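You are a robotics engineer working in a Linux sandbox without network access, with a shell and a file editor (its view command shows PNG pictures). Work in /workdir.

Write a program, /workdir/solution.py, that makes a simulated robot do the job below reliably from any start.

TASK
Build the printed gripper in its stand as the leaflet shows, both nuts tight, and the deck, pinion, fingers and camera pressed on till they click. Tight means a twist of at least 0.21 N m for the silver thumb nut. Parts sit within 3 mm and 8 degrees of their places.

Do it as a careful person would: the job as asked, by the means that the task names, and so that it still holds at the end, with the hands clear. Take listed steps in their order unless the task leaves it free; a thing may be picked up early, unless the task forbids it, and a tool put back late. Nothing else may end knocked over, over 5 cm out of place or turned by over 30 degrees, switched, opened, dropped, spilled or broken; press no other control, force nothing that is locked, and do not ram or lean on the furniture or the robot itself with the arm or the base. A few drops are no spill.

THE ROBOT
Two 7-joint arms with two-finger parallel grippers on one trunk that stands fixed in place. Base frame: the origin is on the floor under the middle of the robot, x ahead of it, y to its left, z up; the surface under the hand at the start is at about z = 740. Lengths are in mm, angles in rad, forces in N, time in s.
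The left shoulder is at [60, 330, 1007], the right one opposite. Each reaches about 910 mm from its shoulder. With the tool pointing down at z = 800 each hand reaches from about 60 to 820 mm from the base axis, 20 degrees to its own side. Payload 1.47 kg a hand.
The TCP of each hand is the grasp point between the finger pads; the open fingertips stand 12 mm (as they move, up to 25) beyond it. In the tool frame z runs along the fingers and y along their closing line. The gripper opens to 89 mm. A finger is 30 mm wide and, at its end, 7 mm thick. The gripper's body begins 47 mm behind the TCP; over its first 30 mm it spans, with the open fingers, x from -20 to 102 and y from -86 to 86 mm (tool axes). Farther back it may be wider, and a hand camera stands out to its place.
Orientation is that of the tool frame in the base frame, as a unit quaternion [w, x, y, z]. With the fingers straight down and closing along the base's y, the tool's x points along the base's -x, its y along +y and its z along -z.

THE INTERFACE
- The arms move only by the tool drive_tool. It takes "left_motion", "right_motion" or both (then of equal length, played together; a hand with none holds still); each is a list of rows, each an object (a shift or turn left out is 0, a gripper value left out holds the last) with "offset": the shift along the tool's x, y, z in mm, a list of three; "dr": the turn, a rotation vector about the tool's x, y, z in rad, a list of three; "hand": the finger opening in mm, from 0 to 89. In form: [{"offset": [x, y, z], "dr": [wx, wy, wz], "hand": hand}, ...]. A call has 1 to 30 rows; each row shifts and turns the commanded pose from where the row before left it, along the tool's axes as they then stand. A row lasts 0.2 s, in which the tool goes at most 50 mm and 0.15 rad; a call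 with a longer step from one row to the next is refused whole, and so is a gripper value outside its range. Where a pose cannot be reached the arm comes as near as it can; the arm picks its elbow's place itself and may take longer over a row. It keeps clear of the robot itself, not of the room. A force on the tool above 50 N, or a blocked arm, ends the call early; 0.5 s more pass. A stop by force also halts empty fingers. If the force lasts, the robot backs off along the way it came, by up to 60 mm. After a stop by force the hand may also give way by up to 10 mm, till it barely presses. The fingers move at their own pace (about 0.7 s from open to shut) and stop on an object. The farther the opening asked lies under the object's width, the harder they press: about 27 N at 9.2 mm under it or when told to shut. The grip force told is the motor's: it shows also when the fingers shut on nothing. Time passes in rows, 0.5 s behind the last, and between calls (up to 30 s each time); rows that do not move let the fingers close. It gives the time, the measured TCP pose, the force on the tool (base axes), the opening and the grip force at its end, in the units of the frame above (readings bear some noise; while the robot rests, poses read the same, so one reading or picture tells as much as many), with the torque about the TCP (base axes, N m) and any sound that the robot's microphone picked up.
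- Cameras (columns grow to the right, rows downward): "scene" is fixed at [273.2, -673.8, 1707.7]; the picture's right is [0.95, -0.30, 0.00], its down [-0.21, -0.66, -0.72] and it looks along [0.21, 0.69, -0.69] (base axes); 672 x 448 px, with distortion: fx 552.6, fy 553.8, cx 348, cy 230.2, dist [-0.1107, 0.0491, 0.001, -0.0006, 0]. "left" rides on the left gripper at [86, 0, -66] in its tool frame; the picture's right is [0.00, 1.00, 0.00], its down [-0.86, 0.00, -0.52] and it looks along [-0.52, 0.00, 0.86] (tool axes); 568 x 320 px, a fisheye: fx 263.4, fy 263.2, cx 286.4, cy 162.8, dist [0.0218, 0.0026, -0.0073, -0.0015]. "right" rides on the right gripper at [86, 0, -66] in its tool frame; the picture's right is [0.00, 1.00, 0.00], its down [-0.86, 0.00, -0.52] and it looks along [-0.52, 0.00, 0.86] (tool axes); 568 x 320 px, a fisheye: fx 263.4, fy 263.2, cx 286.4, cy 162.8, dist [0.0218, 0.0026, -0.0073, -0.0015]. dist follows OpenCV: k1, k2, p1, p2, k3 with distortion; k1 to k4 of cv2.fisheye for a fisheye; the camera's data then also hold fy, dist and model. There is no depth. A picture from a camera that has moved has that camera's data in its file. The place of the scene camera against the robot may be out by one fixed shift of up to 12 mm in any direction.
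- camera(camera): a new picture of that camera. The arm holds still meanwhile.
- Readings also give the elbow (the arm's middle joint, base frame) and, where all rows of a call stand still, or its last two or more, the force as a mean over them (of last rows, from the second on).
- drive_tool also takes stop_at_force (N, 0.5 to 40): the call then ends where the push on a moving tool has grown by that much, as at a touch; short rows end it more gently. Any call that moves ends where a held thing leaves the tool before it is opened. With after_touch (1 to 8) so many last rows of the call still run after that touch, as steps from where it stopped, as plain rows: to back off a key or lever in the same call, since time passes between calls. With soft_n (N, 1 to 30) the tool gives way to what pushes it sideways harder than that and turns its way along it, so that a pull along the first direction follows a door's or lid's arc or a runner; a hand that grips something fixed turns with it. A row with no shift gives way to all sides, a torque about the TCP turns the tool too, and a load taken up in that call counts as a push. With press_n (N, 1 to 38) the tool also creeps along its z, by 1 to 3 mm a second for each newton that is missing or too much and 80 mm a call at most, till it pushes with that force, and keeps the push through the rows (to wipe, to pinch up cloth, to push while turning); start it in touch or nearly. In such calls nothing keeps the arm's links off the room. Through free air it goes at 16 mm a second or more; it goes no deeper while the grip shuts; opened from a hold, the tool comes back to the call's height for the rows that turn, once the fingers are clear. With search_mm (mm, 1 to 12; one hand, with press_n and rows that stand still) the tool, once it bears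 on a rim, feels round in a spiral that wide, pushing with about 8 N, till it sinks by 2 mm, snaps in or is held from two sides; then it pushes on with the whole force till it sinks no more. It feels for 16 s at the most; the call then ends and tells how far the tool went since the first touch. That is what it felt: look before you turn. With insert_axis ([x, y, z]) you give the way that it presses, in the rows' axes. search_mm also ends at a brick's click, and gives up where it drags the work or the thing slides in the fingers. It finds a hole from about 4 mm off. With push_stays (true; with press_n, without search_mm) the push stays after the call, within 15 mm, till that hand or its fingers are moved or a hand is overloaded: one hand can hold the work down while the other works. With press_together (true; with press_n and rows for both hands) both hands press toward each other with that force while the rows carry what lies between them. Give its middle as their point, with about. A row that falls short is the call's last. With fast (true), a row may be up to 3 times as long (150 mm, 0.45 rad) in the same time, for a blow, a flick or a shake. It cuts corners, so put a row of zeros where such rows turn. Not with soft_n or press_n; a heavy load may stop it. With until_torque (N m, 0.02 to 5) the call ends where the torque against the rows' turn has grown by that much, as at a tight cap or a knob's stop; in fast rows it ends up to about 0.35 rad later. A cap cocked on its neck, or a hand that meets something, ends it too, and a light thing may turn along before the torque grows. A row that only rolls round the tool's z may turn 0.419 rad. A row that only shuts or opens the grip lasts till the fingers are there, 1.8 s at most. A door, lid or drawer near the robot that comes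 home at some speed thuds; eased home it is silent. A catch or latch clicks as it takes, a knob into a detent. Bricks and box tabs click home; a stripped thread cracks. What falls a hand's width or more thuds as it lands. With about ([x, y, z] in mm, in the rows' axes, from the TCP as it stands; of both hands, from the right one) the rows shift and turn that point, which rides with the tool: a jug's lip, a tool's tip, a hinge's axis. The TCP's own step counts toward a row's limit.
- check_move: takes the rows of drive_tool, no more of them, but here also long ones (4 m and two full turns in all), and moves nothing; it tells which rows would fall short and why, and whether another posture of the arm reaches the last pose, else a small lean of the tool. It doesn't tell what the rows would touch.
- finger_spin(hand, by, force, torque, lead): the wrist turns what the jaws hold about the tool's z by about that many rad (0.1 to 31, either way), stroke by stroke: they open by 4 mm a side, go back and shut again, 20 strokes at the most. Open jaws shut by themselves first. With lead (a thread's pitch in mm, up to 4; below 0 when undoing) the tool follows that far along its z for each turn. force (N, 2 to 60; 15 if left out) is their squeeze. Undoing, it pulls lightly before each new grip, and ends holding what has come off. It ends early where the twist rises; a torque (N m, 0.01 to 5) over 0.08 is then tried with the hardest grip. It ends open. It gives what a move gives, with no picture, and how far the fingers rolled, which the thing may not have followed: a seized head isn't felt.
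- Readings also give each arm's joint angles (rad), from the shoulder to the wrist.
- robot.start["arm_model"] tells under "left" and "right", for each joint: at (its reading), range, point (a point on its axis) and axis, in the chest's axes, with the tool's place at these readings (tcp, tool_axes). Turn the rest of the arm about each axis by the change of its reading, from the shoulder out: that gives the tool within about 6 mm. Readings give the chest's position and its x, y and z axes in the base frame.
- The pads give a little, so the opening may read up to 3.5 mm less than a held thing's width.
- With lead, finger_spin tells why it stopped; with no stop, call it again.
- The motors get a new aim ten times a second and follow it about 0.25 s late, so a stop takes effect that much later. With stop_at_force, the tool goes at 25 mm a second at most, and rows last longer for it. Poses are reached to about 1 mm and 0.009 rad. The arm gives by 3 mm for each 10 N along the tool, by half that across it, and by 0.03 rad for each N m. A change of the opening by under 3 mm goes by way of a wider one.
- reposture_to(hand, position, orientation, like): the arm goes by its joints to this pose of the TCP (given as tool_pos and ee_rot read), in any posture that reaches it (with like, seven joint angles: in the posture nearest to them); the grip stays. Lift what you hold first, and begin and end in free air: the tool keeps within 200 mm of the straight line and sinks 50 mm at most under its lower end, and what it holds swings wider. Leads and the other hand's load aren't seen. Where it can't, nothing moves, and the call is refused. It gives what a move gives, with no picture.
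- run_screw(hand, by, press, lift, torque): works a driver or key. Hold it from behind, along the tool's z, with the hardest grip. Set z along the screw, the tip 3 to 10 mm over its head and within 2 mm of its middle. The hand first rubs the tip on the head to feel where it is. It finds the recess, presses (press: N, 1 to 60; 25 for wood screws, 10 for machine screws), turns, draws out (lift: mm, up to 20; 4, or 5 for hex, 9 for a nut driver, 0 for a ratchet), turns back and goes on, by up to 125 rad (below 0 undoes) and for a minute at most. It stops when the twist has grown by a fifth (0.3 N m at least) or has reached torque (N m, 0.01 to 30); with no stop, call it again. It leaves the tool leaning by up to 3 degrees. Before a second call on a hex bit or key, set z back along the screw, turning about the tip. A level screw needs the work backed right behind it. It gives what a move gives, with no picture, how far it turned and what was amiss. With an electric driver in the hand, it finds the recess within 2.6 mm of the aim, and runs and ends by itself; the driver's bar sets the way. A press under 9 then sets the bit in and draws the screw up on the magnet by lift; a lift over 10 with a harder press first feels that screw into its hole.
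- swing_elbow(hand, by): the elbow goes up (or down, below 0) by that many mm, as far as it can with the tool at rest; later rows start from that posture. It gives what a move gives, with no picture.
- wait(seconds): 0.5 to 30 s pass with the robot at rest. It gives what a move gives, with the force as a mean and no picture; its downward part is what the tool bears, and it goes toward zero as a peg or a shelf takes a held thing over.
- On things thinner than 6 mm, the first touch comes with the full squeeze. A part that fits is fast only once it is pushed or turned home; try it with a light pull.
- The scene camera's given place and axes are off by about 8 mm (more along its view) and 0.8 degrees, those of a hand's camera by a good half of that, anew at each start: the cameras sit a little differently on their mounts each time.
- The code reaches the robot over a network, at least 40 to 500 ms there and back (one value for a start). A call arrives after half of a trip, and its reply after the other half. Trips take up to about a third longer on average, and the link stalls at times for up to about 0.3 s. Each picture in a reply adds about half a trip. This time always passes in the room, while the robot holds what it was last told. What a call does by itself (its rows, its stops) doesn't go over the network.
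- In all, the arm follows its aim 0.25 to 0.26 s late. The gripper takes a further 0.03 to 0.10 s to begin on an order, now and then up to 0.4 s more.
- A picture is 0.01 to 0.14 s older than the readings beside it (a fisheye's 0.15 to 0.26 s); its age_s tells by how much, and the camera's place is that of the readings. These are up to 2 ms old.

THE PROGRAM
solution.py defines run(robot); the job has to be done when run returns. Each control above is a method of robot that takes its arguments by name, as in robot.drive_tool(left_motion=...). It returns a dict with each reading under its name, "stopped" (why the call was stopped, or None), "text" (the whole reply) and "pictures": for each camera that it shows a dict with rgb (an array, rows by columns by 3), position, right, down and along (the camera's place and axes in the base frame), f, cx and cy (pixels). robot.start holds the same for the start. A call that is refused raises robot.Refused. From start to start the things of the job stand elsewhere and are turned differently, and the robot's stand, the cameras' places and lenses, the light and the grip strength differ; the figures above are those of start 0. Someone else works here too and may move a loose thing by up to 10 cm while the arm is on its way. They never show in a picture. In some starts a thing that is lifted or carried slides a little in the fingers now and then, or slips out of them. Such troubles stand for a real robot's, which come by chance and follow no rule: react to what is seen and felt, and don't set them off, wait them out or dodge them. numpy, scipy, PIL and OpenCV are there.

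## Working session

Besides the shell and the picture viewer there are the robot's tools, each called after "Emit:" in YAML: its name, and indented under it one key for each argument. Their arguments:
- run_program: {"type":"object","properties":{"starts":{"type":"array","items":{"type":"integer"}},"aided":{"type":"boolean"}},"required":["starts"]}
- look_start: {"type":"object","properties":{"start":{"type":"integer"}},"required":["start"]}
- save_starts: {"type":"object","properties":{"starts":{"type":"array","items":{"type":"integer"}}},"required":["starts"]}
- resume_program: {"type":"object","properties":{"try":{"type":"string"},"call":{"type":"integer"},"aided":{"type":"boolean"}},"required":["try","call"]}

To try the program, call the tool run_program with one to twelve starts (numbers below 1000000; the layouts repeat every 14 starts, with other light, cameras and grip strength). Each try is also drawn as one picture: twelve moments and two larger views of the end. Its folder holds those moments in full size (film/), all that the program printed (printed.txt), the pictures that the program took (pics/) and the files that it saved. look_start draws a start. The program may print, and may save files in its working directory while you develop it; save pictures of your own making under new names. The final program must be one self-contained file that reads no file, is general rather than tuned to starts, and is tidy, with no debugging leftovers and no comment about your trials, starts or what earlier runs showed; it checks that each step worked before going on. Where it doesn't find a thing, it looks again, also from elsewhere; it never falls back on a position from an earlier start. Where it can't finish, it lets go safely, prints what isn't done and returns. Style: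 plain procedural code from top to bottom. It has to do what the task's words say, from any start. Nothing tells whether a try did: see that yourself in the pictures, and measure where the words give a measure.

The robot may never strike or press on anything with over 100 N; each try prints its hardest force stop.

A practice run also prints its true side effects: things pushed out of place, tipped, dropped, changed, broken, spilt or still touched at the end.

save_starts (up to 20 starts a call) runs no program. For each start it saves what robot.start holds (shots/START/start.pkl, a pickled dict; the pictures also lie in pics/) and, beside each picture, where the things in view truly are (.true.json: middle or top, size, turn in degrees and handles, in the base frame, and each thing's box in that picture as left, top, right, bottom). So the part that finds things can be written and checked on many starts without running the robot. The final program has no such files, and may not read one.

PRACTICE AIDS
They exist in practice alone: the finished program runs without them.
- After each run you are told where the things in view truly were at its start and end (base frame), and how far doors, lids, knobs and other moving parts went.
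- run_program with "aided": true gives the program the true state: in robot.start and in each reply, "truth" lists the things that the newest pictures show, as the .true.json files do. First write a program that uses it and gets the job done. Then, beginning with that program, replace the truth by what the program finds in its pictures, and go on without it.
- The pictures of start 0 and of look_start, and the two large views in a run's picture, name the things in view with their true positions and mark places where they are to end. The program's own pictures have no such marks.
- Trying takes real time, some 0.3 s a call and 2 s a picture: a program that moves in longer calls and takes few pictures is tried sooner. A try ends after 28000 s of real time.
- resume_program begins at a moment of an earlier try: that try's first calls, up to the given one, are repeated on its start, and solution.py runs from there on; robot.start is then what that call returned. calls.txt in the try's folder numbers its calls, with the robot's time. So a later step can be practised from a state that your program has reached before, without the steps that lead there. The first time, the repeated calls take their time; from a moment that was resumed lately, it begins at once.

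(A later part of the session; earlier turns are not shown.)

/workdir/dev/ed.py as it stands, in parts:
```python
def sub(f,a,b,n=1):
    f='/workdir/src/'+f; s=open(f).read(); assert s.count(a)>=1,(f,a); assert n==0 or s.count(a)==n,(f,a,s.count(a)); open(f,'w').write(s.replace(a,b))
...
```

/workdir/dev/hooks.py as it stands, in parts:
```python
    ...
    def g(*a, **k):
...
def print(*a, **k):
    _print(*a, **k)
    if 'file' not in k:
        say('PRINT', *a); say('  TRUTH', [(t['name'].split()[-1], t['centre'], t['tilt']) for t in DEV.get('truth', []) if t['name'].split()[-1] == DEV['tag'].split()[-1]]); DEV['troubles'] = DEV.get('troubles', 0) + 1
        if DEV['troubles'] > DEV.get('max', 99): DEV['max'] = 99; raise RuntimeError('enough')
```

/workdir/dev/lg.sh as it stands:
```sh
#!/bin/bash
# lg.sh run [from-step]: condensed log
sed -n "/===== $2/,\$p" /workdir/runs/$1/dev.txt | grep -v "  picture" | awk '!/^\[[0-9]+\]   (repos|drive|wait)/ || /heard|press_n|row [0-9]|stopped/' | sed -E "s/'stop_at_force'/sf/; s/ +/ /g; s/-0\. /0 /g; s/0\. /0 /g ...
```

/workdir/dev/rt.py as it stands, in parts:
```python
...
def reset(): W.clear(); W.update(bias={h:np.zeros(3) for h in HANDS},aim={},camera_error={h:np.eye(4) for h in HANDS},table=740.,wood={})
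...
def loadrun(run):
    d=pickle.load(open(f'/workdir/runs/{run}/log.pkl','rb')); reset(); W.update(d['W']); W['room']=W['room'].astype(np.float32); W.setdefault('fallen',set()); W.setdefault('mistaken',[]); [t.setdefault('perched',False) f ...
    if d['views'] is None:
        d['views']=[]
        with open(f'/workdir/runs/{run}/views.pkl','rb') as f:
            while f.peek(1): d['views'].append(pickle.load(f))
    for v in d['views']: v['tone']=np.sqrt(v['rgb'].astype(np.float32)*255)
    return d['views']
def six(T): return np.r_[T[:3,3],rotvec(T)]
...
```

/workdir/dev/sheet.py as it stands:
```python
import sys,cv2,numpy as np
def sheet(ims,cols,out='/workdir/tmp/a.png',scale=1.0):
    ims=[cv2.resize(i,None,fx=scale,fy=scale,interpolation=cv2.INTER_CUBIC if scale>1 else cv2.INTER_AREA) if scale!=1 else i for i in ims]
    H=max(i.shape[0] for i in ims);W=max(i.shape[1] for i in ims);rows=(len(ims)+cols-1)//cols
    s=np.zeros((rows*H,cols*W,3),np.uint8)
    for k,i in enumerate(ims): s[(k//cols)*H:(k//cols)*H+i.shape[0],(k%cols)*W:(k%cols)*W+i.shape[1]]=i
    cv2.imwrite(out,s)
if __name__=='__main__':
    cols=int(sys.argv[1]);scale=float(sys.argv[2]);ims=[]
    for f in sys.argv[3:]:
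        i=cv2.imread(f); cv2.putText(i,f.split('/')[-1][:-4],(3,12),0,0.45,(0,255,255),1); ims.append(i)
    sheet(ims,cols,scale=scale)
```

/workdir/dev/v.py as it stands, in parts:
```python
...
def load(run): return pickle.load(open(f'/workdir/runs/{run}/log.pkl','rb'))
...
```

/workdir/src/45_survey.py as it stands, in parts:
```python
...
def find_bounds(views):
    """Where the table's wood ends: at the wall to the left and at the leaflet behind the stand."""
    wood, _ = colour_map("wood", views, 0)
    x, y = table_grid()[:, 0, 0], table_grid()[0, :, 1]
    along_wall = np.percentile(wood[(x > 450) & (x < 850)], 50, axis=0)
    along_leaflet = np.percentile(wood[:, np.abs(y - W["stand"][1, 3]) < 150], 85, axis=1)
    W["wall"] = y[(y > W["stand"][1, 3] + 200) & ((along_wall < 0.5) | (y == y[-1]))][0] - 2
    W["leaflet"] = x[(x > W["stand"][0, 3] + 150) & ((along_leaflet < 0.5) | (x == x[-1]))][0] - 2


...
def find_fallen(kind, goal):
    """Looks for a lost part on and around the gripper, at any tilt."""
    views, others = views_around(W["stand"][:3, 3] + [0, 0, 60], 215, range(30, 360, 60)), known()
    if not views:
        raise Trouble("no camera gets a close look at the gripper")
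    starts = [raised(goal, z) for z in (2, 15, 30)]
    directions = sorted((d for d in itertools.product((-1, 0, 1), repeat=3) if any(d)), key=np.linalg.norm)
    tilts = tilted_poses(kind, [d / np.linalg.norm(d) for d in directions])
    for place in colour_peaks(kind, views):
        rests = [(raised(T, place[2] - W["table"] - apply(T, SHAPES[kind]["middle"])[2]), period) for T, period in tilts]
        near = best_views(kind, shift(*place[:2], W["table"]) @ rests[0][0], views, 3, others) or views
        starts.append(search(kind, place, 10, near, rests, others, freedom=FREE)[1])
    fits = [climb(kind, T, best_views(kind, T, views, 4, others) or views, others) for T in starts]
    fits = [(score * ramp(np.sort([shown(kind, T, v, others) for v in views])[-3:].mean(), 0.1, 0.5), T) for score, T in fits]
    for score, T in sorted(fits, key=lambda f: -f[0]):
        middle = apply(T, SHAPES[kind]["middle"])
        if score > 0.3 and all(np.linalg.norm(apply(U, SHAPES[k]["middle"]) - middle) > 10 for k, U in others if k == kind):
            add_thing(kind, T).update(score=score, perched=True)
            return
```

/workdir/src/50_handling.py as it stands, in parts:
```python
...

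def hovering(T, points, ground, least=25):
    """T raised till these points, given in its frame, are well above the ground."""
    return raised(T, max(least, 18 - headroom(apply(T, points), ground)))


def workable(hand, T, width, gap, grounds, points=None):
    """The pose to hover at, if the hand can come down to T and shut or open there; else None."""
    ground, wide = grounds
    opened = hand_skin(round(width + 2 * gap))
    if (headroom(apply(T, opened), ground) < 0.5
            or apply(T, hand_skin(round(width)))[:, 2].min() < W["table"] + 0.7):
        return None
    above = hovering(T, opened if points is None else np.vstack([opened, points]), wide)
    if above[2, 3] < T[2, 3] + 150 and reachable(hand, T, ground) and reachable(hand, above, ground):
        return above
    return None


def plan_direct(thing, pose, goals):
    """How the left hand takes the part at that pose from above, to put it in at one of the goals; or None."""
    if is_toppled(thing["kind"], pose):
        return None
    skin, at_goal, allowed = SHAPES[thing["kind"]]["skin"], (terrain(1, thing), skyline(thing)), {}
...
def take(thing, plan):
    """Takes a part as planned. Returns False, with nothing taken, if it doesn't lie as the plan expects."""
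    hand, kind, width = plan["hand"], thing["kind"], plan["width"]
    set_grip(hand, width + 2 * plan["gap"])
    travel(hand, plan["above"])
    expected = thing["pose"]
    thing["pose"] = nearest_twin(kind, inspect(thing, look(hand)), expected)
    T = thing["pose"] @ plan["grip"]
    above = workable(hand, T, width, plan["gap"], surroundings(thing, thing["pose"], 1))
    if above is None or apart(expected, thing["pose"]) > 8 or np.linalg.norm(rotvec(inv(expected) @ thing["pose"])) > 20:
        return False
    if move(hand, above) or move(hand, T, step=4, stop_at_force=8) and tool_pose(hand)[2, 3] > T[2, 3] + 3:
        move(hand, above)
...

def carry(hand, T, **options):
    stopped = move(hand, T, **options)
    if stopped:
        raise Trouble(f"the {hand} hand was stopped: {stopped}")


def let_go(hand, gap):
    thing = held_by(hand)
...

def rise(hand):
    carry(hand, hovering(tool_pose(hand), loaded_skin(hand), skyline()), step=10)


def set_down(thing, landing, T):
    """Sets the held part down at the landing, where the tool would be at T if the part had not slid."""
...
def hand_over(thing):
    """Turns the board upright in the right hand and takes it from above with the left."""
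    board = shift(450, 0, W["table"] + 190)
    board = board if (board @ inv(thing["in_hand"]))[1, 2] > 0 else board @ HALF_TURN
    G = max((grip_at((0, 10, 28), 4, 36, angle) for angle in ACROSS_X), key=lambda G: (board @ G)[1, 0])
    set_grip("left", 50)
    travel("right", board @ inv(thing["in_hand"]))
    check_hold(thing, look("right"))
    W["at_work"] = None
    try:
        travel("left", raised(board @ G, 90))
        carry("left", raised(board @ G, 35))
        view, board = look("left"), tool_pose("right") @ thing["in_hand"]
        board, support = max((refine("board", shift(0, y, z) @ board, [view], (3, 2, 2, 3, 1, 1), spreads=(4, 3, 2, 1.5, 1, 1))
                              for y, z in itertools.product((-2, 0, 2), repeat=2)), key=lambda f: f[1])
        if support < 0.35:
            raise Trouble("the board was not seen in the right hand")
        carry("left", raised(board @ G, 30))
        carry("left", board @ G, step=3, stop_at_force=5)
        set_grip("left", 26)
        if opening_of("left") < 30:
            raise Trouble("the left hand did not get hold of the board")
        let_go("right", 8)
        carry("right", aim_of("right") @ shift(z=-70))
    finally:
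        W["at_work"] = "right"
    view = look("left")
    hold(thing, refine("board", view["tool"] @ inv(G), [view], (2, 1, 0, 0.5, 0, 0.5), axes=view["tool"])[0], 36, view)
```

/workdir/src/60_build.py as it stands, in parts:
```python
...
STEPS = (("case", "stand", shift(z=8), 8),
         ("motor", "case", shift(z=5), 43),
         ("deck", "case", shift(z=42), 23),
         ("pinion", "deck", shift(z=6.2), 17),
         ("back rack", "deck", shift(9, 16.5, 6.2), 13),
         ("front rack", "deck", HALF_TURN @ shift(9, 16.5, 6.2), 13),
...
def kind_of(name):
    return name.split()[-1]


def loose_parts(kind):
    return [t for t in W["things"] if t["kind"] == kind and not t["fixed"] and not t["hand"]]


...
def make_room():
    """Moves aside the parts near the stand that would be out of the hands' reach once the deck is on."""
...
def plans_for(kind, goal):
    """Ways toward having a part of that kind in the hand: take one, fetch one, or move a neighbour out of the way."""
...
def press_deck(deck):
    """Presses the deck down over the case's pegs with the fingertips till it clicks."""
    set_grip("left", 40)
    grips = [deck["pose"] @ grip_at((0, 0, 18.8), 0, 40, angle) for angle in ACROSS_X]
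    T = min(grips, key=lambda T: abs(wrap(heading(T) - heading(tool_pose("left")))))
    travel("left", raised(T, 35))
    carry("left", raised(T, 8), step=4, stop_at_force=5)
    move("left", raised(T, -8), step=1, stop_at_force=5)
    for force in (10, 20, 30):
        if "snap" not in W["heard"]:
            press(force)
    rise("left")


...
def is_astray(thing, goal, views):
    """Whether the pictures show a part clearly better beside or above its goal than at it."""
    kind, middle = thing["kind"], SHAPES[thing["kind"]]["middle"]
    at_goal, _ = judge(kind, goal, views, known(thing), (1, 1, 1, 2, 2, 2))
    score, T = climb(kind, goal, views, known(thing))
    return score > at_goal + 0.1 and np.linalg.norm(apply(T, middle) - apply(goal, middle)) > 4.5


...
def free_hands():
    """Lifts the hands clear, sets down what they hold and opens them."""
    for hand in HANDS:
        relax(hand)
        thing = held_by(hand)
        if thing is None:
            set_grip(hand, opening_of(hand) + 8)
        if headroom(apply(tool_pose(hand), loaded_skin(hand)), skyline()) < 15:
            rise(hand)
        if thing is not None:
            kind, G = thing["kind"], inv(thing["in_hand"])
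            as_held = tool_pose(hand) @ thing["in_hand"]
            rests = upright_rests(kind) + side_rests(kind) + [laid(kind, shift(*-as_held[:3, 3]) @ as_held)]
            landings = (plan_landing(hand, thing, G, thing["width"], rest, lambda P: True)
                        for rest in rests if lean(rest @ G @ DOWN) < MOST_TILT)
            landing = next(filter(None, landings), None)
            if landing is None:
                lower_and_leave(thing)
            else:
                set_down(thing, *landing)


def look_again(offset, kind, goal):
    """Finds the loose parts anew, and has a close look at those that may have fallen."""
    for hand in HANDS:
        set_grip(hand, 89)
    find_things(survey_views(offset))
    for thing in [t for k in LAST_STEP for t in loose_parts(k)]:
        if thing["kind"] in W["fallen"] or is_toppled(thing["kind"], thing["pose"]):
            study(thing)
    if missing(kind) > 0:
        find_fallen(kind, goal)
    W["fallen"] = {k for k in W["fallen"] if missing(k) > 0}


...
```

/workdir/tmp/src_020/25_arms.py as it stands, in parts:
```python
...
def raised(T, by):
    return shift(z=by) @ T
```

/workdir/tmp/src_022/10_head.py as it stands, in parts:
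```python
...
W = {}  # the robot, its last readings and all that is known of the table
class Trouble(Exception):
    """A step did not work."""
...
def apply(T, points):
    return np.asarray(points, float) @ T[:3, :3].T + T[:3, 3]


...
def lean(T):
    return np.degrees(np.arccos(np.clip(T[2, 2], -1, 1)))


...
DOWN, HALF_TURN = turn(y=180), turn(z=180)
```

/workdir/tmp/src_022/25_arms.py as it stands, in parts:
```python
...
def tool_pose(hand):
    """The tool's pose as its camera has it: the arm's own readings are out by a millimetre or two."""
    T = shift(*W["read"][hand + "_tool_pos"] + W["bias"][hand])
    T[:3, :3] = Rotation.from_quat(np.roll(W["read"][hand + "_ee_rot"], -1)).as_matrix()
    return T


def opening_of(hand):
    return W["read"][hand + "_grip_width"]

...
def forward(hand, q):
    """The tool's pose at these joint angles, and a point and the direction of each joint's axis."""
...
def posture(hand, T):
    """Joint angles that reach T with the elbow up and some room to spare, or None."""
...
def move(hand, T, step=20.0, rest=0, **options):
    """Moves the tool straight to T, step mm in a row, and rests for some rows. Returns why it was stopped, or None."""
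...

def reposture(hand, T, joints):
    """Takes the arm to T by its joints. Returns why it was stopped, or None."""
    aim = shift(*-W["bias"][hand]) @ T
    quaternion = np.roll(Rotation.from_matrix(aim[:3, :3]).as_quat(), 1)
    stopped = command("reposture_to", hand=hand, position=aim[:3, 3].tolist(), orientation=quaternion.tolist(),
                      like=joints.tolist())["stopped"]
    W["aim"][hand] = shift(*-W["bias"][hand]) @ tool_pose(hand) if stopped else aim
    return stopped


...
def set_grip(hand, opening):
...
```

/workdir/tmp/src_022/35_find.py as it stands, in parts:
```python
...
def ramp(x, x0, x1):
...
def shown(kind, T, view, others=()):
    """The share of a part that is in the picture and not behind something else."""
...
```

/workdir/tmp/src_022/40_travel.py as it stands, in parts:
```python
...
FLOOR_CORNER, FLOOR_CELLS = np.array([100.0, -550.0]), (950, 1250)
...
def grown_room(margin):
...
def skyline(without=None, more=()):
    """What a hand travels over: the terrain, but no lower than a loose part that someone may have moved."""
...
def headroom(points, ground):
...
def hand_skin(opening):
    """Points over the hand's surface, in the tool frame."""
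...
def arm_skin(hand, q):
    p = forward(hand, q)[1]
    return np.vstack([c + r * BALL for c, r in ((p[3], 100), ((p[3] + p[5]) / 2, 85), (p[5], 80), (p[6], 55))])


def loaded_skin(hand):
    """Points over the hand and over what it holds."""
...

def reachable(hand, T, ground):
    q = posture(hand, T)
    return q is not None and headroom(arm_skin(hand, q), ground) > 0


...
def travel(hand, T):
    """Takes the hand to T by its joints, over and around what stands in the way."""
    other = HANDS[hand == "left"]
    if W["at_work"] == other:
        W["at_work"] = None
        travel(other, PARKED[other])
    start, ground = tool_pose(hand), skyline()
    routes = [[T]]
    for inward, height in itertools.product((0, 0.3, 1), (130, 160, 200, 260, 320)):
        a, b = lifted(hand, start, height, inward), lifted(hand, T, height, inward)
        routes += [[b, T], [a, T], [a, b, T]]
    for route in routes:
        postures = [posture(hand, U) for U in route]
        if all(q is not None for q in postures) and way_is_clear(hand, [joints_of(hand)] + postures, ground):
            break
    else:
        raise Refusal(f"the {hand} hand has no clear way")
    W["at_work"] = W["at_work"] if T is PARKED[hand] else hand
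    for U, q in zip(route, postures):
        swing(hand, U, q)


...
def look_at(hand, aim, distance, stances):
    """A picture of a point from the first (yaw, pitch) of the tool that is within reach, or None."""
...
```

View /workdir/runs/023_start26/film.png

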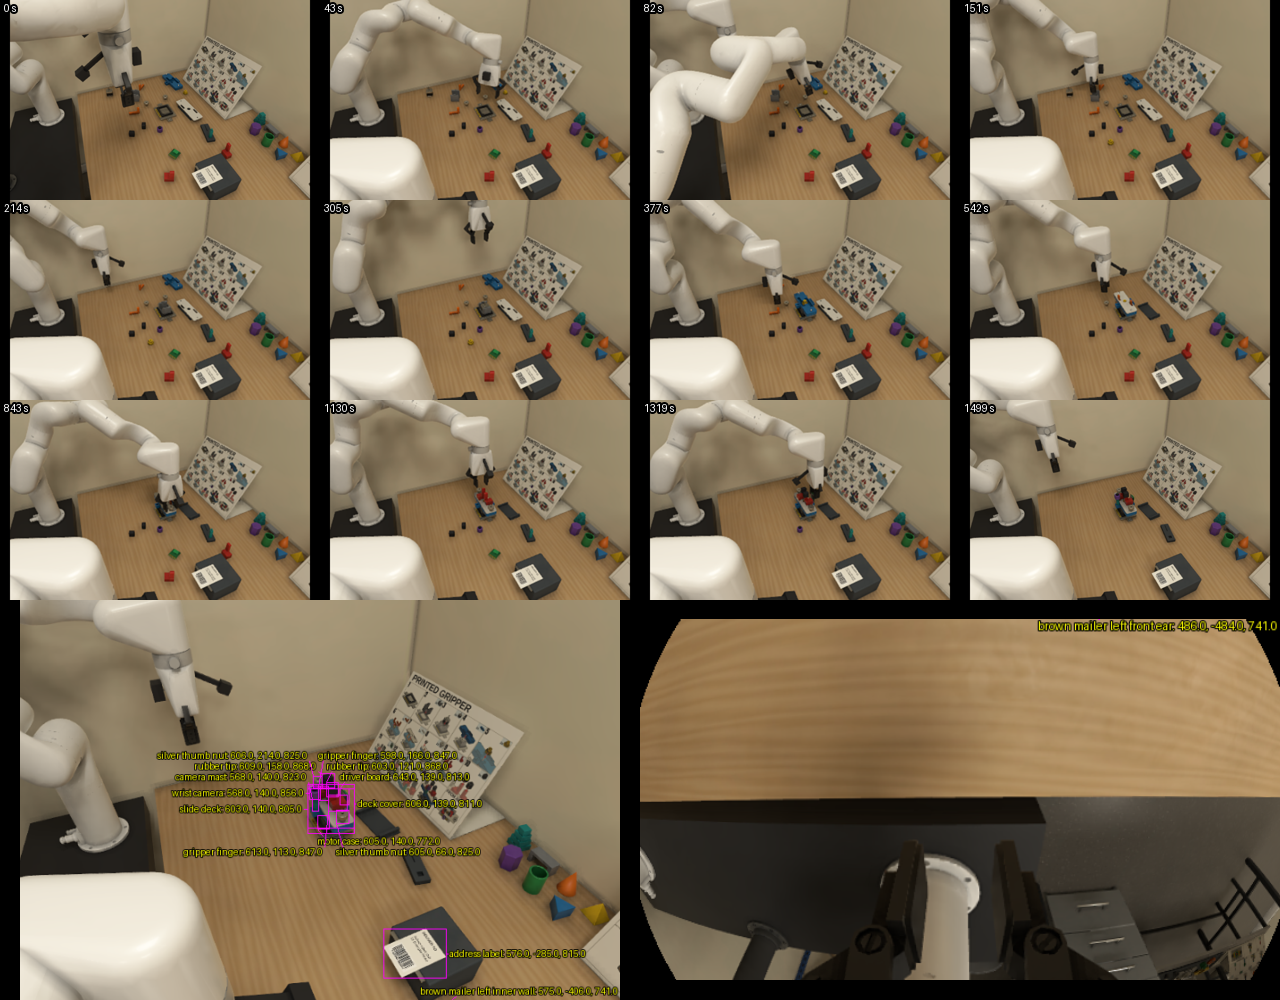

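```bash
cd /workdir/dev; cat > m5.py <<'E'
from rt import *
import rt,gzip,glob,re
for run in sorted(glob.glob('/workdir/runs/02[0-3]_start*')):
    f=glob.glob(run+'/state_*_ready.pkl.gz')
    if not f: continue
    S=pickle.load(gzip.open(f[0])); W.update(S)
    best=[]
    with open(run+'/views.pkl','rb') as g:
        while g.peek(1):
            v=pickle.load(g)
            if v['hand']=='left' and v['tool'][1,3]>300:
                q=posture('left',v['tool'])
                if q is not None: P=forward('left',q)[1]; best.append((round(P[5,1]-S['stand'][1,3]),round(P[3,1]-S['stand'][1,3]),round(apply(v['tool'],hand_skin(60))[:,1].max()-S['stand'][1,3])))
    best=np.array(best)
    print(run[14:],'stand',S['stand'][:2,3].round(),'wall',round(S['wall']-S['stand'][1,3]),'leaflet',round(S['leaflet']-S['stand'][0,3]),'wrist,elbow,hand max',best.max(0) if len(best) else '',os.popen(f'grep -c "leant\\|blocked" {run}/dev.txt').read().strip())
E
python3 m5.py
```

```text
Traceback (most recent call last):
  File "/workdir/dev/m5.py", line 8, in <module>
    with open(run+'/views.pkl','rb') as g:
         ~~~~^^^^^^^^^^^^^^^^^^^^^^^
FileNotFoundError: [Errno 2] No such file or directory: '/workdir/runs/020_start1/views.pkl'
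```

```bash
cd /workdir/dev; sed -i 's/02\[0-3\]_start/02[1-3]_start/' m5.py; python3 m5.py
```

```text
021_start0 stand [606. 141.] wall 353 leaflet 228 wrist,elbow,hand max [240 202 332] 0
021_start10 stand [605. 241.] wall 353 leaflet 237 wrist,elbow,hand max [202 131 325] 0
021_start11 stand [656. 140.] wall 350 leaflet 242 wrist,elbow,hand max [255 209 356] 0
021_start12 stand [606. 140.] wall 350 leaflet 244 wrist,elbow,hand max [246 207 343] 0
021_start13 stand [655. 191.] wall 355 leaflet 247 wrist,elbow,hand max [256 188 335] 0
021_start3 stand [605. 142.] wall 352 leaflet 241 wrist,elbow,hand max [242 212 336] 0
021_start7 stand [605. 141.] wall 353 leaflet 233 wrist,elbow,hand max [171 202 258] 0
021_start8 stand [606. 241.] wall 353 leaflet 240 wrist,elbow,hand max [237 154 340] 0
021_start9 stand [605. 141.] wall 349 leaflet 241 wrist,elbow,hand max [244 214 327] 0
022_start14 stand [605. 139.] wall 351 leaflet 229 wrist,elbow,hand max [240 204 332] 0
022_start15 stand [606. 140.] wall 350 leaflet 240 wrist,elbow,hand max [244 208 319] 0
022_start16 stand [604. 239.] wall 351 leaflet 242 wrist,elbow,hand max [233 154 334] 0
022_start17 stand [604. 140.] wall 350 leaflet 242 wrist,elbow,hand max [223 201 329] 0
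022_start18 stand [606. 139.] wall 355 leaflet 228 wrist,elbow,hand max [262 213 339] 0
022_start19 stand [606. 140.] wall 350 leaflet 244 wrist,elbow,hand max [261 218 349] 0
022_start20 stand [604. 140.] wall 350 leaflet 242 wrist,elbow,hand max [258 221 329] 0
022_start22 stand [604. 239.] wall 351 leaflet 238 wrist,elbow,hand max [237 155 340] 0
022_start24 stand [606. 239.] wall 351 leaflet 236 wrist,elbow,hand max [235 148 342] 0
023_start20 stand [604. 140.] wall 350 leaflet 242 wrist,elbow,hand max [258 221 328] 0
023_start21 stand [604. 140.] wall 354 leaflet 230 wrist,elbow,hand max [180 203 258] 0
023_start22 stand [604. 239.] wall 351 leaflet 238 wrist,elbow,hand max [237 155 339] 0
023_start23 stand [605. 141.] wall 353 leaflet 241 wrist,elbow,hand max [244 214 314] 0
023_start25 stand [654. 140.] wall 354 leaflet 244 wrist,elbow,hand max [256 209 356] 0
023_start26 stand [606. 141.] wall 353 leaflet 244 wrist,elbow,hand max [269 225 342] 13
023_start27 stand [656. 191.] wall 351 leaflet 246 wrist,elbow,hand max [254 188 335] 0
023_start28 stand [606. 140.] wall 350 leaflet 232 wrist,elbow,hand max [239 203 331] 0
023_start29 stand [605. 139.] wall 351 leaflet 241 wrist,elbow,hand max [244 209 318] 0
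```

```bash
cd /workdir/dev; python3 - <<'E'
from ed import *
sub('40_travel.py','(p[5], 80)','(p[5], 92)')
sub('45_survey.py','| (y == y[-1]))][0] - 2','| (y == y[-1]))][0] - 6')
E
cat > m6.py <<'E'
"""offline: make_room + plan of every step from the ready states of runs"""
from rt import *
import rt,time,sys,gzip
def fake_take(thing,plan): return True
def fake_down(thing,landing,T): out.append('<'+thing['kind']+'>'); thing['pose']=landing
rt.take=fake_take; rt.set_down=fake_down
for run in sys.argv[1:]:
    reset(); W.update(pickle.load(gzip.open(glob.glob(f'/workdir/runs/{run}/state_*_ready.pkl.gz')[0]))); W['room']=W['room'].astype(np.float32)
    W['room'][:,int(W['stand'][1,3]+345-FLOOR_CORNER[1]):]=2740; grown_room.cache_clear()
    W["read"]=pickle.load(open(f'/workdir/shots/0/start.pkl','rb')); B=W['built']
    out=[]; t0=time.time()
    for name,sup,off,depth in STEPS:
        kind=kind_of(name); goal=B[sup]['pose']@off
        if name in('case','deck'): t=time.time(); make_room(); out.append(f'room{time.time()-t:.0f}s')
        for _ in range(4):
            th,p=next((p for p in plans_for(kind,goal) if p[1]),(loose_parts(kind)[0],None))
            if p is None or 'landing' not in p: out.append(kind[:3]+(':NONE' if p is None else '')); break
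            out.append(f"[{th['kind']} {p['hand'][0]} t{lean(th['pose']@p['grip']@DOWN):.0f}]"); th["pose"]=p["landing"][0]
        th.update(pose=goal,fixed=True); B[name]=th
    print(run,*out,f'{time.time()-t0:.0f}s',flush=True)
E
(python3 m6.py 022_start{14,15,16,17,18,19,20} > ../tmp/a.txt & python3 m6.py 023_start{21,22,23,25,26,27} 022_start24 > ../tmp/b.txt; wait); cat ../tmp/[ab].txt
```

```text
022_start14 <rack> <cover> room3s cas mot room1s dec pin rac rac cov nut nut fin fin tip tip boa [mast r t15] mas cam 6s
022_start15 <rack> <cover> <tip> room3s cas mot room1s dec pin rac rac cov nut [nut r t0] nut fin [finger r t0] fin tip tip boa [mast r t0] mas cam 7s
022_start16 room1s cas [motor l t15] mot room1s dec pin rac rac cov nut nut fin [finger r t30] fin tip tip boa mas cam 5s
022_start17 <cover> room2s cas mot room1s dec pin rac rac cov nut [nut r t0] nut fin [finger r t0] fin tip tip boa [mast r t15] mas [camera r t0] cam 7s
022_start18 <rack> <cover> <camera> room3s cas [motor l t15] mot room1s dec pin rac rac cov nut nut fin fin [tip r t0] tip [tip r t0] tip [board r t15] boa mas cam 6s
022_start19 <cover> <nut> <tip> <board> room5s cas mot room1s dec [pinion l t15] pin rac rac cov nut nut fin fin tip [tip r t0] tip boa [mast r t15] mas cam 9s
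022_start20 <cover> room2s cas mot room1s dec pin rac rac cov nut nut fin fin tip tip boa [mast r t0] mas cam 5s
023_start21 <cover> <finger> room3s cas mot room1s dec pin rac rac cov nut [nut r t0] nut fin fin tip tip boa [mast r t0] mas cam 6s
023_start22 <cover> <nut> <board> room3s cas mot room1s dec [pinion l t30] pin rac rac cov nut nut fin fin tip tip boa [mast r t0] mas cam 7s
023_start23 <board> room1s cas mot room1s [deck l t0] dec pin rac rac cov nut nut fin [finger r t15] fin tip tip boa [mast r t15] mas cam 7s
023_start25 <rack> <cover> <nut> room4s cas mot room0s dec pin rac [rack l t15] rac cov nut [nut r t0] nut fin [finger r t0] fin tip tip boa [mast r t30] mas cam 8s
023_start26 <pinion> room2s cas mot room1s [deck l t0] dec pin rac rac cov nut nut fin [finger r t0] fin tip tip boa [mast r t0] mas cam 6s
023_start27 <cover> room2s cas mot room1s [deck l t0] dec pin rac [rack l t30] rac cov nut nut fin fin tip tip [board r t15] boa mas [camera r t15] cam 7s
022_start24 room0s cas mot room0s dec [pinion l t15] pin rac rac cov nut [nut l t30] nut fin [finger l t15] fin tip tip [board l t15] boa [mast r t0] mas cam 5s
```

```bash
cd /workdir; sed -n '/^\[87[0-9]\]/p;/^\[95[3-7]\]/p' runs/023_start29/dev.txt | cut -c1-200; cd dev; cat > m7.py <<'E'
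from rt import *
import rt,gzip
V=loadrun('023_start29')
W.update(pickle.load(gzip.open(glob.glob('/workdir/runs/023_start29/state_*_mast.pkl.gz')[0]))); W['room']=W['room'].astype(np.float32)
print([(t['kind'],t['pose'][:3,3].round().tolist(),t['perched']) for t in W['things']])
v=[v for v in V if v['tag'].endswith('mast')][-1]; print(six(v['tool']), v['tag'], W['at_work'])
print(headroom(apply(v['tool'],hand_skin(89)),skyline()),headroom(apply(v['tool'],hand_skin(38)),skyline()))
E
python3 m7.py
```

```text
[870]   drive l n=1 {'stop_at_force': 5} [576.6, 139.6, 873.1] F [-0.5, 0.0, 0.0] M [0.01, -0.01, 0.02] w 11.8 26.7  
[871]   drive l n=23 {'stop_at_force': 5} [576.6, 140.0, 867.3] F [-0.3, -0.2, 0.3] M [0.0, 0.02, -0.01] w 11.8 27.1 row 9: TOUCH 
[871] off [ 1.3 -0.1 11.7]
[872]   drive l n=7 {'press_n': 10, 'soft_n': 2} [577.8, 139.2, 867.1] F [-1.4, 0.9, 10.0] M [-0.01, 0.08, -0.02] w 11.8 26.6  
[873]   repos l n=0  [578.1, 139.1, 867.3] F [-0.8, 0.1, 0.4] M [0.01, 0.01, 0.02] w 11.8 26.4  
[873] off [ 2.5 -1.  11.8]
[874]   drive l n=3  [578.0, 137.9, 873.3] F [-0.5, -0.4, -0.3] M [0.01, 0.01, 0.05] w 11.8 27.5  
[875] is_caught False -0.1 [('left_force', [-0.1, -0.6, -0.3]), ('left_mean force', [-0.06, 0.25, 0.36]), ('left_finger_force', 26.4)]
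[875] off [ 2.3 -2.2 17.5]
[876]   drive l n=1  [577.9, 137.9, 873.0] F [0.0, -0.5, 0.3] M [-0.01, 0.01, -0.01] w 11.8 27.2  
[876] PRINT mast: the left hand has no clear way
[876]   TRUTH [('mast', [571.0, 138.0, 840.0], 0)]
[877]   repos l n=0  [577.9, 137.9, 873.0] F [0.8, 0.0, 0.3] M [0.0, -0.02, 0.0] w 11.8 26.8  
[878]   drive l n=5  [578.3, 137.8, 921.0] F [-0.1, -0.4, -0.2] M [0.01, 0.02, -0.01] w 11.8 27.0  
[879]   repos l n=0  [498.2, 21.6, 871.3] F [0.4, -0.1, 0.3] M [-0.01, 0.03, 0.0] w 11.8 27.1  
[953]   repos l n=0  [583.5, 125.2, 894.3] F [0.5, -0.7, -0.3] M [0.02, 0.01, 0.01] w 88.9 0.0  
[955]   picture 207:mast
[955] seen_at [0.2 0.  1.7] 0.63
[955] is_astray mast False 4s 3 0.54 0.54 [ 0.3  0.1 -0.   0.7 -0.2  1.9]
[955]    truth mast [ -1.2 -37.7  82.7] yaw 4.0 tilt 0 [793.0, 852.0]
[955] CHECKPOINT mast cpu 1177s 246 MB 05:53:25
[955] ===== camera
[956]   drive l n=1  [583.6, 124.7, 893.4] F [-0.7, -0.6, 0.1] M [-0.02, -0.03, -0.04] w 36.1 0.1  
[956] PRINT camera: the left hand has no clear way
[956]   TRUTH [('camera', [588.0, 20.0, 753.0], 0)]
[957]   repos l n=0  [583.6, 124.7, 893.4] F [-0.3, -0.1, 0.4] M [0.0, 0.02, 0.01] w 36.1 0.0  
[('stand', [605.0, 139.0, 740.0], False), ('deck', [605.0, 139.0, 790.0], False), ('case', [605.0, 138.0, 748.0], False), ('pinion', [604.0, 138.0, 797.0], False), ('rack', [621.0, 130.0, 797.0], False), ('motor', [605.0, 139.0, 753.0], False), ('rest', [748.0, 120.0, 740.0], False), ('cover', [605.0, 139.0, 809.0], False), ('nut', [605.0, 212.0, 814.0], False), ('nut', [605.0, 65.0, 814.0], False), ('tip', [603.0, 119.0, 854.0], False), ('finger', [614.0, 111.0, 819.0], False), ('board', [641.0, 138.0, 794.0], False), ('block', [688.0, -61.0, 740.0], False), ('tip', [371.0, -0.0, 740.0], False), ('finger', [515.0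, -230.0, 740.0], False), ('camera', [588.0, 18.0, 740.0], False), ('mast', [567.0, 139.0, 794.0], False)]
[ 583.17  123.55  894.22 -162.3    67.36   14.19] 207:mast left
47.97377526701143 -11.829104839477623
```

```bash
cd /workdir/dev; python3 - <<'E'
from ed import *
sub('45_survey.py','''    fits = [(score * ramp(np.sort([shown(kind, T, v, others) for v in views])[-3:].mean(), 0.1, 0.5), T) for score, T in fits]
''','''    enough = 0.2 if kind == "rack" else 0.5  # of a rack in its channel only the post shows
    fits = [(score * ramp(np.sort([shown(kind, T, v, others) for v in views])[-3:].mean(), 0.1, enough), T)
            for score, T in fits]
''')
sub('50_handling.py','''def hovering(T, points, ground, least=25):
    """T raised till these points, given in its frame, are well above the ground."""
    return raised(T, max(least, 18 - headroom(apply(T, points), ground)))


''','')
sub('50_handling.py','''def carry(hand, T, **options):
    stopped = move(hand, T, **options)
    if stopped:
        raise Trouble(f"the {hand} hand was stopped: {stopped}")


''','')
sub('50_handling.py','''def rise(hand):
    carry(hand, hovering(tool_pose(hand), loaded_skin(hand), skyline()), step=10)


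''','')
sub('25_arms.py','''def reposture(hand, T, joints):''','''def carry(hand, T, **options):
    stopped = move(hand, T, **options)
    if stopped:
        raise Trouble(f"the {hand} hand was stopped: {stopped}")


def reposture(hand, T, joints):''')
sub('40_travel.py','''def reachable(hand, T, ground):''','''def hovering(T, points, ground, least=25):
    """T raised till these points, given in its frame, are well above the ground."""
    return raised(T, np.clip(18 - headroom(apply(T, points), ground), least, 160))


def rise(hand):
    carry(hand, hovering(tool_pose(hand), loaded_skin(hand), skyline()), step=10)


def keep_clear(hand, points):
    """Lifts the hand if these points of it are close over something."""
    if headroom(apply(tool_pose(hand), points), skyline()) < 12:
        carry(hand, hovering(tool_pose(hand), points, skyline()), step=10)


def ready_grip(hand, opening):
    """Sets the empty fingers to that opening, where they touch nothing."""
    keep_clear(hand, np.vstack([hand_skin(round(w)) for w in np.linspace(opening_of(hand), opening, 4)]))
    set_grip(hand, opening)


def reachable(hand, T, ground):''')
sub('40_travel.py','''    start, ground = tool_pose(hand), skyline()
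''','''    keep_clear(hand, loaded_skin(hand))
    start, ground = tool_pose(hand), skyline()
''')
sub('40_travel.py','''        set_grip(hand, 89)
        views = [look_at(hand, point, distance, [(yaw, -10), (yaw, 5), (yaw, 25)]) for yaw in yaws]
''','''        ready_grip(hand, 89)
        views = [look_at(hand, point, distance, [(yaw, -10), (yaw, 5), (yaw, 25)])
                 or look_at(hand, point, distance + 40, [(yaw, -10), (yaw, 5), (yaw, 25)]) for yaw in yaws]
''')
sub('50_handling.py','''    set_grip(hand, width + 2 * plan["gap"])
    travel(''','''    ready_grip(hand, width + 2 * plan["gap"])
    travel(''')
sub('50_handling.py','set_grip("left", 50)','ready_grip("left", 50)')
sub('60_build.py','set_grip("left", 40)','ready_grip("left", 40)')
sub('60_build.py','''        set_grip(hand, 89)
''','''        ready_grip(hand, 89)
''')
sub('60_build.py','''        if headroom(apply(tool_pose(hand), loaded_skin(hand)), skyline()) < 15:
            rise(hand)
''','''        keep_clear(hand, loaded_skin(hand))
''')
sub('60_build.py','return score > at_goal + 0.1 and','return len(views) > 1 and score > at_goal + 0.15 and')
E
cat k5.py; grep -n "set_grip" ../src/*.py
```

```text
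import rt
from rt import *
import time,sys,re
def cases(run):
    L=open(f'/workdir/runs/{run}/dev.txt').read().split('\n'); pics=[]; out=[]; tag=None
    for l in L:
        m=re.search(r'picture (\d+):(.*)',l)
        if m: pics.append(int(m[1])); tag=m[2]
        if '] find_fallen' in l and tag not in [o[1] for o in out]: out.append((pics[-6:],tag))
    return out
def trial(run, idx, name):
    V=loadrun(run); views=[V[i] for i in idx]; W['things']=[dict(t) for t in views[0]['things']]; others=known(); kind=kind_of(name)
    st=[s for s in STEPS if s[0]==name][0]; goal=W['built'][st[1]]['pose']@st[2]
    rt.views_around=lambda *a: views
    t=time.time(); find_fallen(kind,goal); P=[t for t in W['things'] if t['perched']]
    print(run,kind,f'{time.time()-t:.0f}s',[(round(p['score'],2),apply(p['pose'],SHAPES[kind]['middle']).round(),round(lean(p['pose']))) for p in P], [(t['centre'],t['tilt']) for t in views[-1]['truth'] if t['name'].endswith(kind)],flush=True)
    if P:
        t=time.time(); pl=plan_fetch(P[0],lambda P:True); print('   plan',pl and (pl['hand'],pl['width'],round(lean(P[0]['pose']@pl['grip']@DOWN)),six(inv(np.eye(4))@pl['grip']).round(),lean(pl['landing'][0])),f'{time.time()-t:.0f}s')
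    return [draw(v,[(kind,p['pose']) for p in P],270,others=others) for v in views[:5]] if P else []
ims=[]
for run in sys.argv[1:]:
    for idx,name in cases(run): ims+=trial(run,idx,name)
sheet(ims,5,'/workdir/tmp/o.png')
../src/25_arms.py:128:def set_grip(hand, opening):
../src/40_travel.py:77:    set_grip(hand, opening)
../src/50_handling.py:309:    set_grip(hand, width - 10)
../src/50_handling.py:311:        set_grip(hand, width + 2 * plan["gap"])
../src/50_handling.py:350:    set_grip(hand, thing["width"] + 2 * gap)
../src/50_handling.py:399:        set_grip("left", 26)
../src/60_build.py:240:    set_grip("left", 36)
../src/60_build.py:307:            set_grip(hand, opening_of(hand) + 8)
```

```bash
cd /workdir/dev; python3 - <<'E'
s=open('k5.py').read()
s=s.replace("kind=kind_of(name)\n","kind=kind_of(name); W['read']=pickle.load(open('/workdir/shots/0/start.pkl','rb'))\n").replace("goal=W['built'][st[1]]['pose']@st[2]","goal=W['built'][st[1]]['pose']@st[2]")
open('k5.py','w').write(s)
E
(python3 k5.py 023_start28 > ../tmp/a.txt 2>&1 & python3 k5.py 023_start29 > ../tmp/b.txt 2>&1; wait); cat ../tmp/[ab].txt;  grep -n "SLID\|is_caught\|PRINT\|line_up\|off \|TRUTH" ../runs/023_start23/dev.txt | sed -n '/tip/,$p' | head -0; ./lg.sh 023_start23 "right tip" 170 | grep -v is_caught | head -50
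```

```text
023_start28 rack 124s [(np.float64(0.54), array([622., 125., 817.]), 1)] [([389.0, 0.0, 759.0], 0), ([621.0, 124.0, 815.0], 0)]
   plan ('left', 8.2, 1, array([ 21.,   2.,  39.,   0., 180.,   0.]), np.float64(0.0)) 1s
023_start29 rack 169s [(np.float64(0.44), array([590., 156., 816.]), 3)] [([589.0, 156.0, 815.0], 0), ([622.0, 132.0, 815.0], 0)]
   plan ('left', 8.2, 3, array([ 21.,   2.,  39.,   0., 180.,   0.]), np.float64(0.0)) 0s
[387] ===== right tip
[392] inspect tip 0.82 [505. 79.] lean 0 moved 0.7
[402] SLID tip [-2.9 0.3 3.7 0.1 0 -0.1]
[402] line_up [-0.2 -1.3 0 ]
[405] drive l n=30 {sf: 5} [607.5, 120.5, 906.8] F [-0.8, -0.1, 0.6] M [0.03, -0.01, 0.0] w 16.8 27.3 row 13: TOUCH 
[405] off [-0.2 -1.2 17.5]
[406] drive l n=7 {'press_n': 10, 'soft_n': 2} [608.0, 120.2, 906.5] F [-1.8, 0.9, 8.5] M [0.05, 0.15, 0.0] w 16.8 26.6 
[407] off [ 0.2 -1.4 17.4]
[409] off [-0.4 -1.3 22.8]
[412] drive l n=30 {sf: 5} [607.7, 121.1, 907.0] F [-0.6, -0.5, 1.1] M [0.03, 0.04, 0.0] w 16.8 26.8 row 14: TOUCH 
[412] off [ 0.1 -0.6 17.7]
[413] drive l n=7 {'press_n': 10, 'soft_n': 2} [607.9, 120.6, 906.7] F [-3.0, 0.3, 9.7] M [0.07, 0.19, 0.0] w 16.8 26.1 
[414] off [0 -0.9 17.6]
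[416] off [-0.6 -0.7 23. ]
[419] drive l n=30 {sf: 5} [608.2, 122.1, 907.1] F [-0.1, 1.0, -0.3] M [-0.03, 0.0, 0.03] w 16.8 26.7 row 13: TOUCH 
[419] off [ 0.6 0.4 17.8]
[420] drive l n=7 {'press_n': 10, 'soft_n': 2} [608.1, 121.6, 906.7] F [-2.7, 0.6, 9.1] M [-0.01, 0.15, -0.01] w 16.8 26.7 
[421] off [ 0.3 0.1 17.6]
[423] off [ 0.6 -0.4 23.3]
[426] drive l n=30 {sf: 5} [606.7, 121.6, 907.0] F [0.0, 0.6, 0.9] M [0.04, 0.04, 0.0] w 16.8 26.6 row 13: TOUCH 
[426] off [-0.9 -0.1 17.7]
[427] drive l n=7 {'press_n': 10, 'soft_n': 2} [606.7, 121.2, 906.6] F [-2.5, 0.8, 9.8] M [0.04, 0.16, 0.01] w 16.8 26.6 
[428] off [-1.2 -0.3 17.5]
[430] off [-1.4 -1.2 22.4]
[434] line_up [ 0.3 -1.9 -0.1]
[437] drive l n=30 {sf: 5} [607.4, 121.6, 907.1] F [0.1, -1.0, -0.4] M [0.03, 0.01, 0.03] w 16.8 27.1 row 13: TOUCH 
[437] off [ 0 0.3 18. ]
[438] drive l n=7 {'press_n': 10, 'soft_n': 2} [607.5, 120.6, 906.6] F [-1.3, -0.1, 8.7] M [0.03, 0.16, -0.02] w 16.8 26.7 
[439] off [-0.3 -0.9 17.7]
[441] off [-0.6 -0.7 23. ]
[444] drive l n=30 {sf: 5} [607.6, 120.6, 907.1] F [0.5, 0.4, 1.7] M [0.03, 0.02, -0.02] w 16.8 26.5 row 14: TOUCH 
[444] off [ 0.2 -0.6 18.1]
[445] drive l n=7 {'press_n': 10, 'soft_n': 2} [607.7, 120.1, 906.8] F [-1.7, 0.0, 10.0] M [0.02, 0.18, -0.04] w 16.8 27.2 
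[446] off [ 0.3 -1. 18. ]
[448] off [ 0.2 -1.1 23.5]
[451] drive l n=30 {sf: 5} [606.9, 120.5, 906.9] F [0.0, 0.4, 1.3] M [0.02, 0.03, -0.02] w 16.8 26.4 row 14: TOUCH 
[451] off [-0.4 -0.7 17.8]
[452] drive l n=7 {'press_n': 10, 'soft_n': 2} [606.2, 120.3, 906.4] F [-1.9, -0.6, 9.8] M [0.04, 0.14, 0.04] w 16.8 27.1 
[453] off [-1. -0.8 17.6]
[455] off [-1.5 -0.8 23.5]
[458] drive l n=30 {sf: 5} [606.5, 121.3, 906.9] F [-1.0, 0.8, 2.0] M [-0.01, 0.03, -0.01] w 16.8 26.7 row 14: TOUCH 
[458] off [-0.8 0 17.8]
[459] drive l n=7 {'press_n': 10, 'soft_n': 2} [606.2, 121.1, 906.4] F [-1.5, 0.3, 9.5] M [0.03, 0.16, -0.01] w 16.8 27.0 
[460] off [-1.1 -0.1 17.6]
[462] off [-1.2 0 23.1]
[466] line_up [ 0.9 -1.3 0.1]
[469] drive l n=30 {sf: 5} [608.5, 120.5, 907.1] F [-0.6, 0.4, 0.8] M [0.04, 0.01, -0.01] w 16.8 26.5 row 13: TOUCH 
[469] off [ 1. -0.3 17.7]
[470] drive l n=7 {'press_n': 10, 'soft_n': 2} [608.6, 120.0, 906.7] F [-2.6, 0.9, 9.9] M [0.02, 0.19, 0.04] w 16.8 26.5 
[471] off [ 0.3 -0.4 17.6]
```

```bash
cd /workdir; python3 - <<'E'
import glob,re
for f in sorted(glob.glob('runs/02[0-3]_start*/dev.txt')):
    L=open(f).read().split('\n')
    for i,l in enumerate(L):
        if 'SLID' in l:
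            offs=[];pic=[x for x in L[:i] if 'picture' in x][-1].split()[-1 if 0 else 2].split(':')[0]
            for m in L[i+1:]:
                if '] off' in m: offs.append(m.split('off')[1].strip().strip('[]').split()[-1])
                if any(k in m for k in('seen_at','PRINT','inspect','SLID','study')): break
            print(f[5:-8],pic,re.sub(' +',' ',l.split('SLID')[1]),'|',' '.join(offs[:7]),'|',m.split('] ')[1][:7] if '] ' in m else '')
E
```

```text
020_start1 41  pinion [ 0. 0. 1.1 -0. -0. 0. ] | -0.7 | seen_at
020_start2 18  case [-0. 0.1 3.8 0.2 0. 0.2] | 0.1 | seen_at
020_start2 61  finger [-4.9 -0.1 3.9 0.4 0.6 0.3] |  | inspect
020_start2 64  finger [-0.5 0. 2.3 0. -2.3 0.2] | 14.2 14.3 -0.3 | seen_at
020_start5 105  tip [-0. -0.8 -2.2 -0.1 -0. -0. ] |  | inspect
020_start5 120  tip [ 0. 0.4 -2. 0. -0. 0.1] |  | inspect
020_start5 148  tip [ 0.5 0.5 -0.9 0.1 1.9 0. ] | 22.8 22.7 22.9 22.8 23.1 22.9 22.9 | PRINT l
021_start0 115  nut [ 0. 0.3 -1.7 0.1 0. -0. ] |  | PRINT l
021_start0 118  nut [ -1.2 0.3 0.8 0. -15.8 0. ] |  | PRINT l
021_start11 56  nut [-0. 0.2 -0.9 0.1 -0. 0. ] | 6.3 | seen_at
021_start12 37  case [ 0. -0.2 2.6 0.1 0. 0.3] | -0.4 | seen_at
021_start12 67  rack [ 1.4 0.1 -1. 0. -1.3 -0. ] | 1.7 1.1 1.3 | seen_at
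021_start12 133  camera [ 0. -0. -5.6 0. -0. 0. ] | 0.7 | seen_at
021_start13 63  finger [ 0.9 0. -0.7 0. 1.8 -0. ] | 1.1 | seen_at
021_start3 78  pinion [ 0. -0.3 -6.3 0.1 0. -0. ] |  | study p
021_start7 52  pinion [ 0. -0.2 0.9 0. 0. 0. ] | -0.6 | seen_at
021_start7 161  finger [-2.7 0. 2. 0. 17.3 -0.1] |  | study f
021_start9 23  case [-0. -0. 4.6 0.3 -0. -0.1] | 1.2 1. 0.9 | seen_at
021_start9 184  tip [ 0. -0. -1.1 0. -0. -0. ] | 1. 1.1 1.2 | seen_at
021_start9 206  mast [-3.9 0.1 2.5 -0.1 -0.3 0.1] |  | inspect
022_start14 99  mast [-3.4 0.2 2.3 0.1 -0.5 -0. ] |  | inspect
022_start16 85  mast [-1.3 0. 1. -0. -1.4 0. ] | 10.6 10.5 17.2 10.3 10.5 16.3 10.6 | PRINT m
022_start17 56  nut [-0.7 -0.7 0.1 0.1 -2.8 0. ] |  | inspect
022_start17 89  mast [-0. -0.4 -1.4 -0.5 -0. 0.2] |  | inspect
022_start18 66  finger [-0.2 0. 0.1 -0. 2.3 0. ] | 0.5 | seen_at
022_start18 81  tip [-4.5 0.1 2.2 0. -1. 0.1] |  | inspect
022_start19 68  rack [-0. -0.2 2.2 -0. -0. -0.1] | 8. 6.7 12.6 9.5 -1.9 | seen_at
022_start19 92  tip [-0.7 0.3 0.4 0. 2. 0.1] | 1. | seen_at
022_start20 41  rack [-0. -0.1 2.1 -0.1 -0. -0. ] | 7.4 6.7 12.6 6.8 6.9 12.7 5.9 | seen_at
022_start20 52  cover [ 0.1 0. -0.1 0. -0.9 -0.1] |  | study c
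022_start20 104  cover [ 0.1 -0. -0.2 0.1 -0.9 -0.1] | 12.6 12.1 17.2 12.3 11.7 16.4 12.3 | PRINT c
022_start20 158  cover [ 0.1 -0. -0.1 0. -0.8 -0. ] | 12.7 12.3 17.3 12.8 11.4 16.9 12.3 | PRINT c
022_start22 27  board [-0.9 -0. 1.3 0. 3.2 -0. ] |  | inspect
022_start24 34  pinion [ 0. -0.1 -1.4 -0.1 -0. 0. ] |  | inspect
022_start24 45  rack [-2.4 -0.2 -1. -0.1 1.6 0.2] | 2. 0.8 | seen_at
023_start21 84  tip [-1.1 -0.1 0.7 -0. 2.8 -0. ] | 19.7 0.9 | seen_at
023_start22 21  cover [-0. -0.7 -1.5 0.3 0. -0.1] |  | inspect
023_start22 49  pinion [-0. 0. -2.1 -0. 0. 0.1] | 14.8 -0.4 | seen_at
023_start22 99  finger [-0.2 -0.1 1. -0.1 2.5 0.1] | 0.3 | seen_at
023_start23 43  pinion [ 0. 0. 0.9 0.1 -0. -0.1] | -0.8 | seen_at
023_start23 84  tip [-2.9 0.3 3.7 0.1 -0. -0.1] | 17.5 17.4 22.8 17.7 17.6 23. 17.8 | PRINT r
023_start23 87  tip [ 0. -0.1 -1.2 -0. 0. -0.1] |  | study t
023_start25 55  deck [-0.5 -0. -0.1 0.1 2.1 -0. ] | -0.4 | seen_at
023_start25 100  finger [ 3.5 -0.1 2.3 0.1 -1.3 -0.1] | 1.3 | seen_at
023_start25 119  board [-0. 0. 2.6 0. -0. -0. ] | 1.3 0.1 | seen_at
023_start26 21  pinion [-0. 0. -2. 0. -0. -0.] |  | inspect
023_start26 71  nut [-1.9 -0. 0.9 0. -2.6 -0. ] | 4. 9.6 3.8 9.1 3.8 9.5 4. | seen_at
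023_start26 77  nut [ 0. -0.4 -0.9 0. -0. 0. ] | 6. | seen_at
023_start26 104  board [-0.9 -0.2 0.3 -0. 5.4 0.1] | 11.6 10.2 15.9 11.3 10.3 15.8 1.6 | seen_at
023_start27 89  finger [ 0. -1.2 -1.3 -0.4 0. 0.5] | 1.4 | seen_at
023_start28 201  nut [-0. -0.1 -1.5 -0. 0. -0. ] | 6.6 | seen_at
023_start28 209  tip [-0.7 0.1 0.4 0. 2.2 0. ] | 0.8 | seen_at
023_start28 223  mast [ 0. 0. -1.4 0. -0. 0.1] |  | inspect
023_start29 174  tip [-3.1 0.1 2.4 0.1 5.2 -0.1] | 18.1 18.4 24.8 18.1 18.2 23.7 18.2 | seen_at
```

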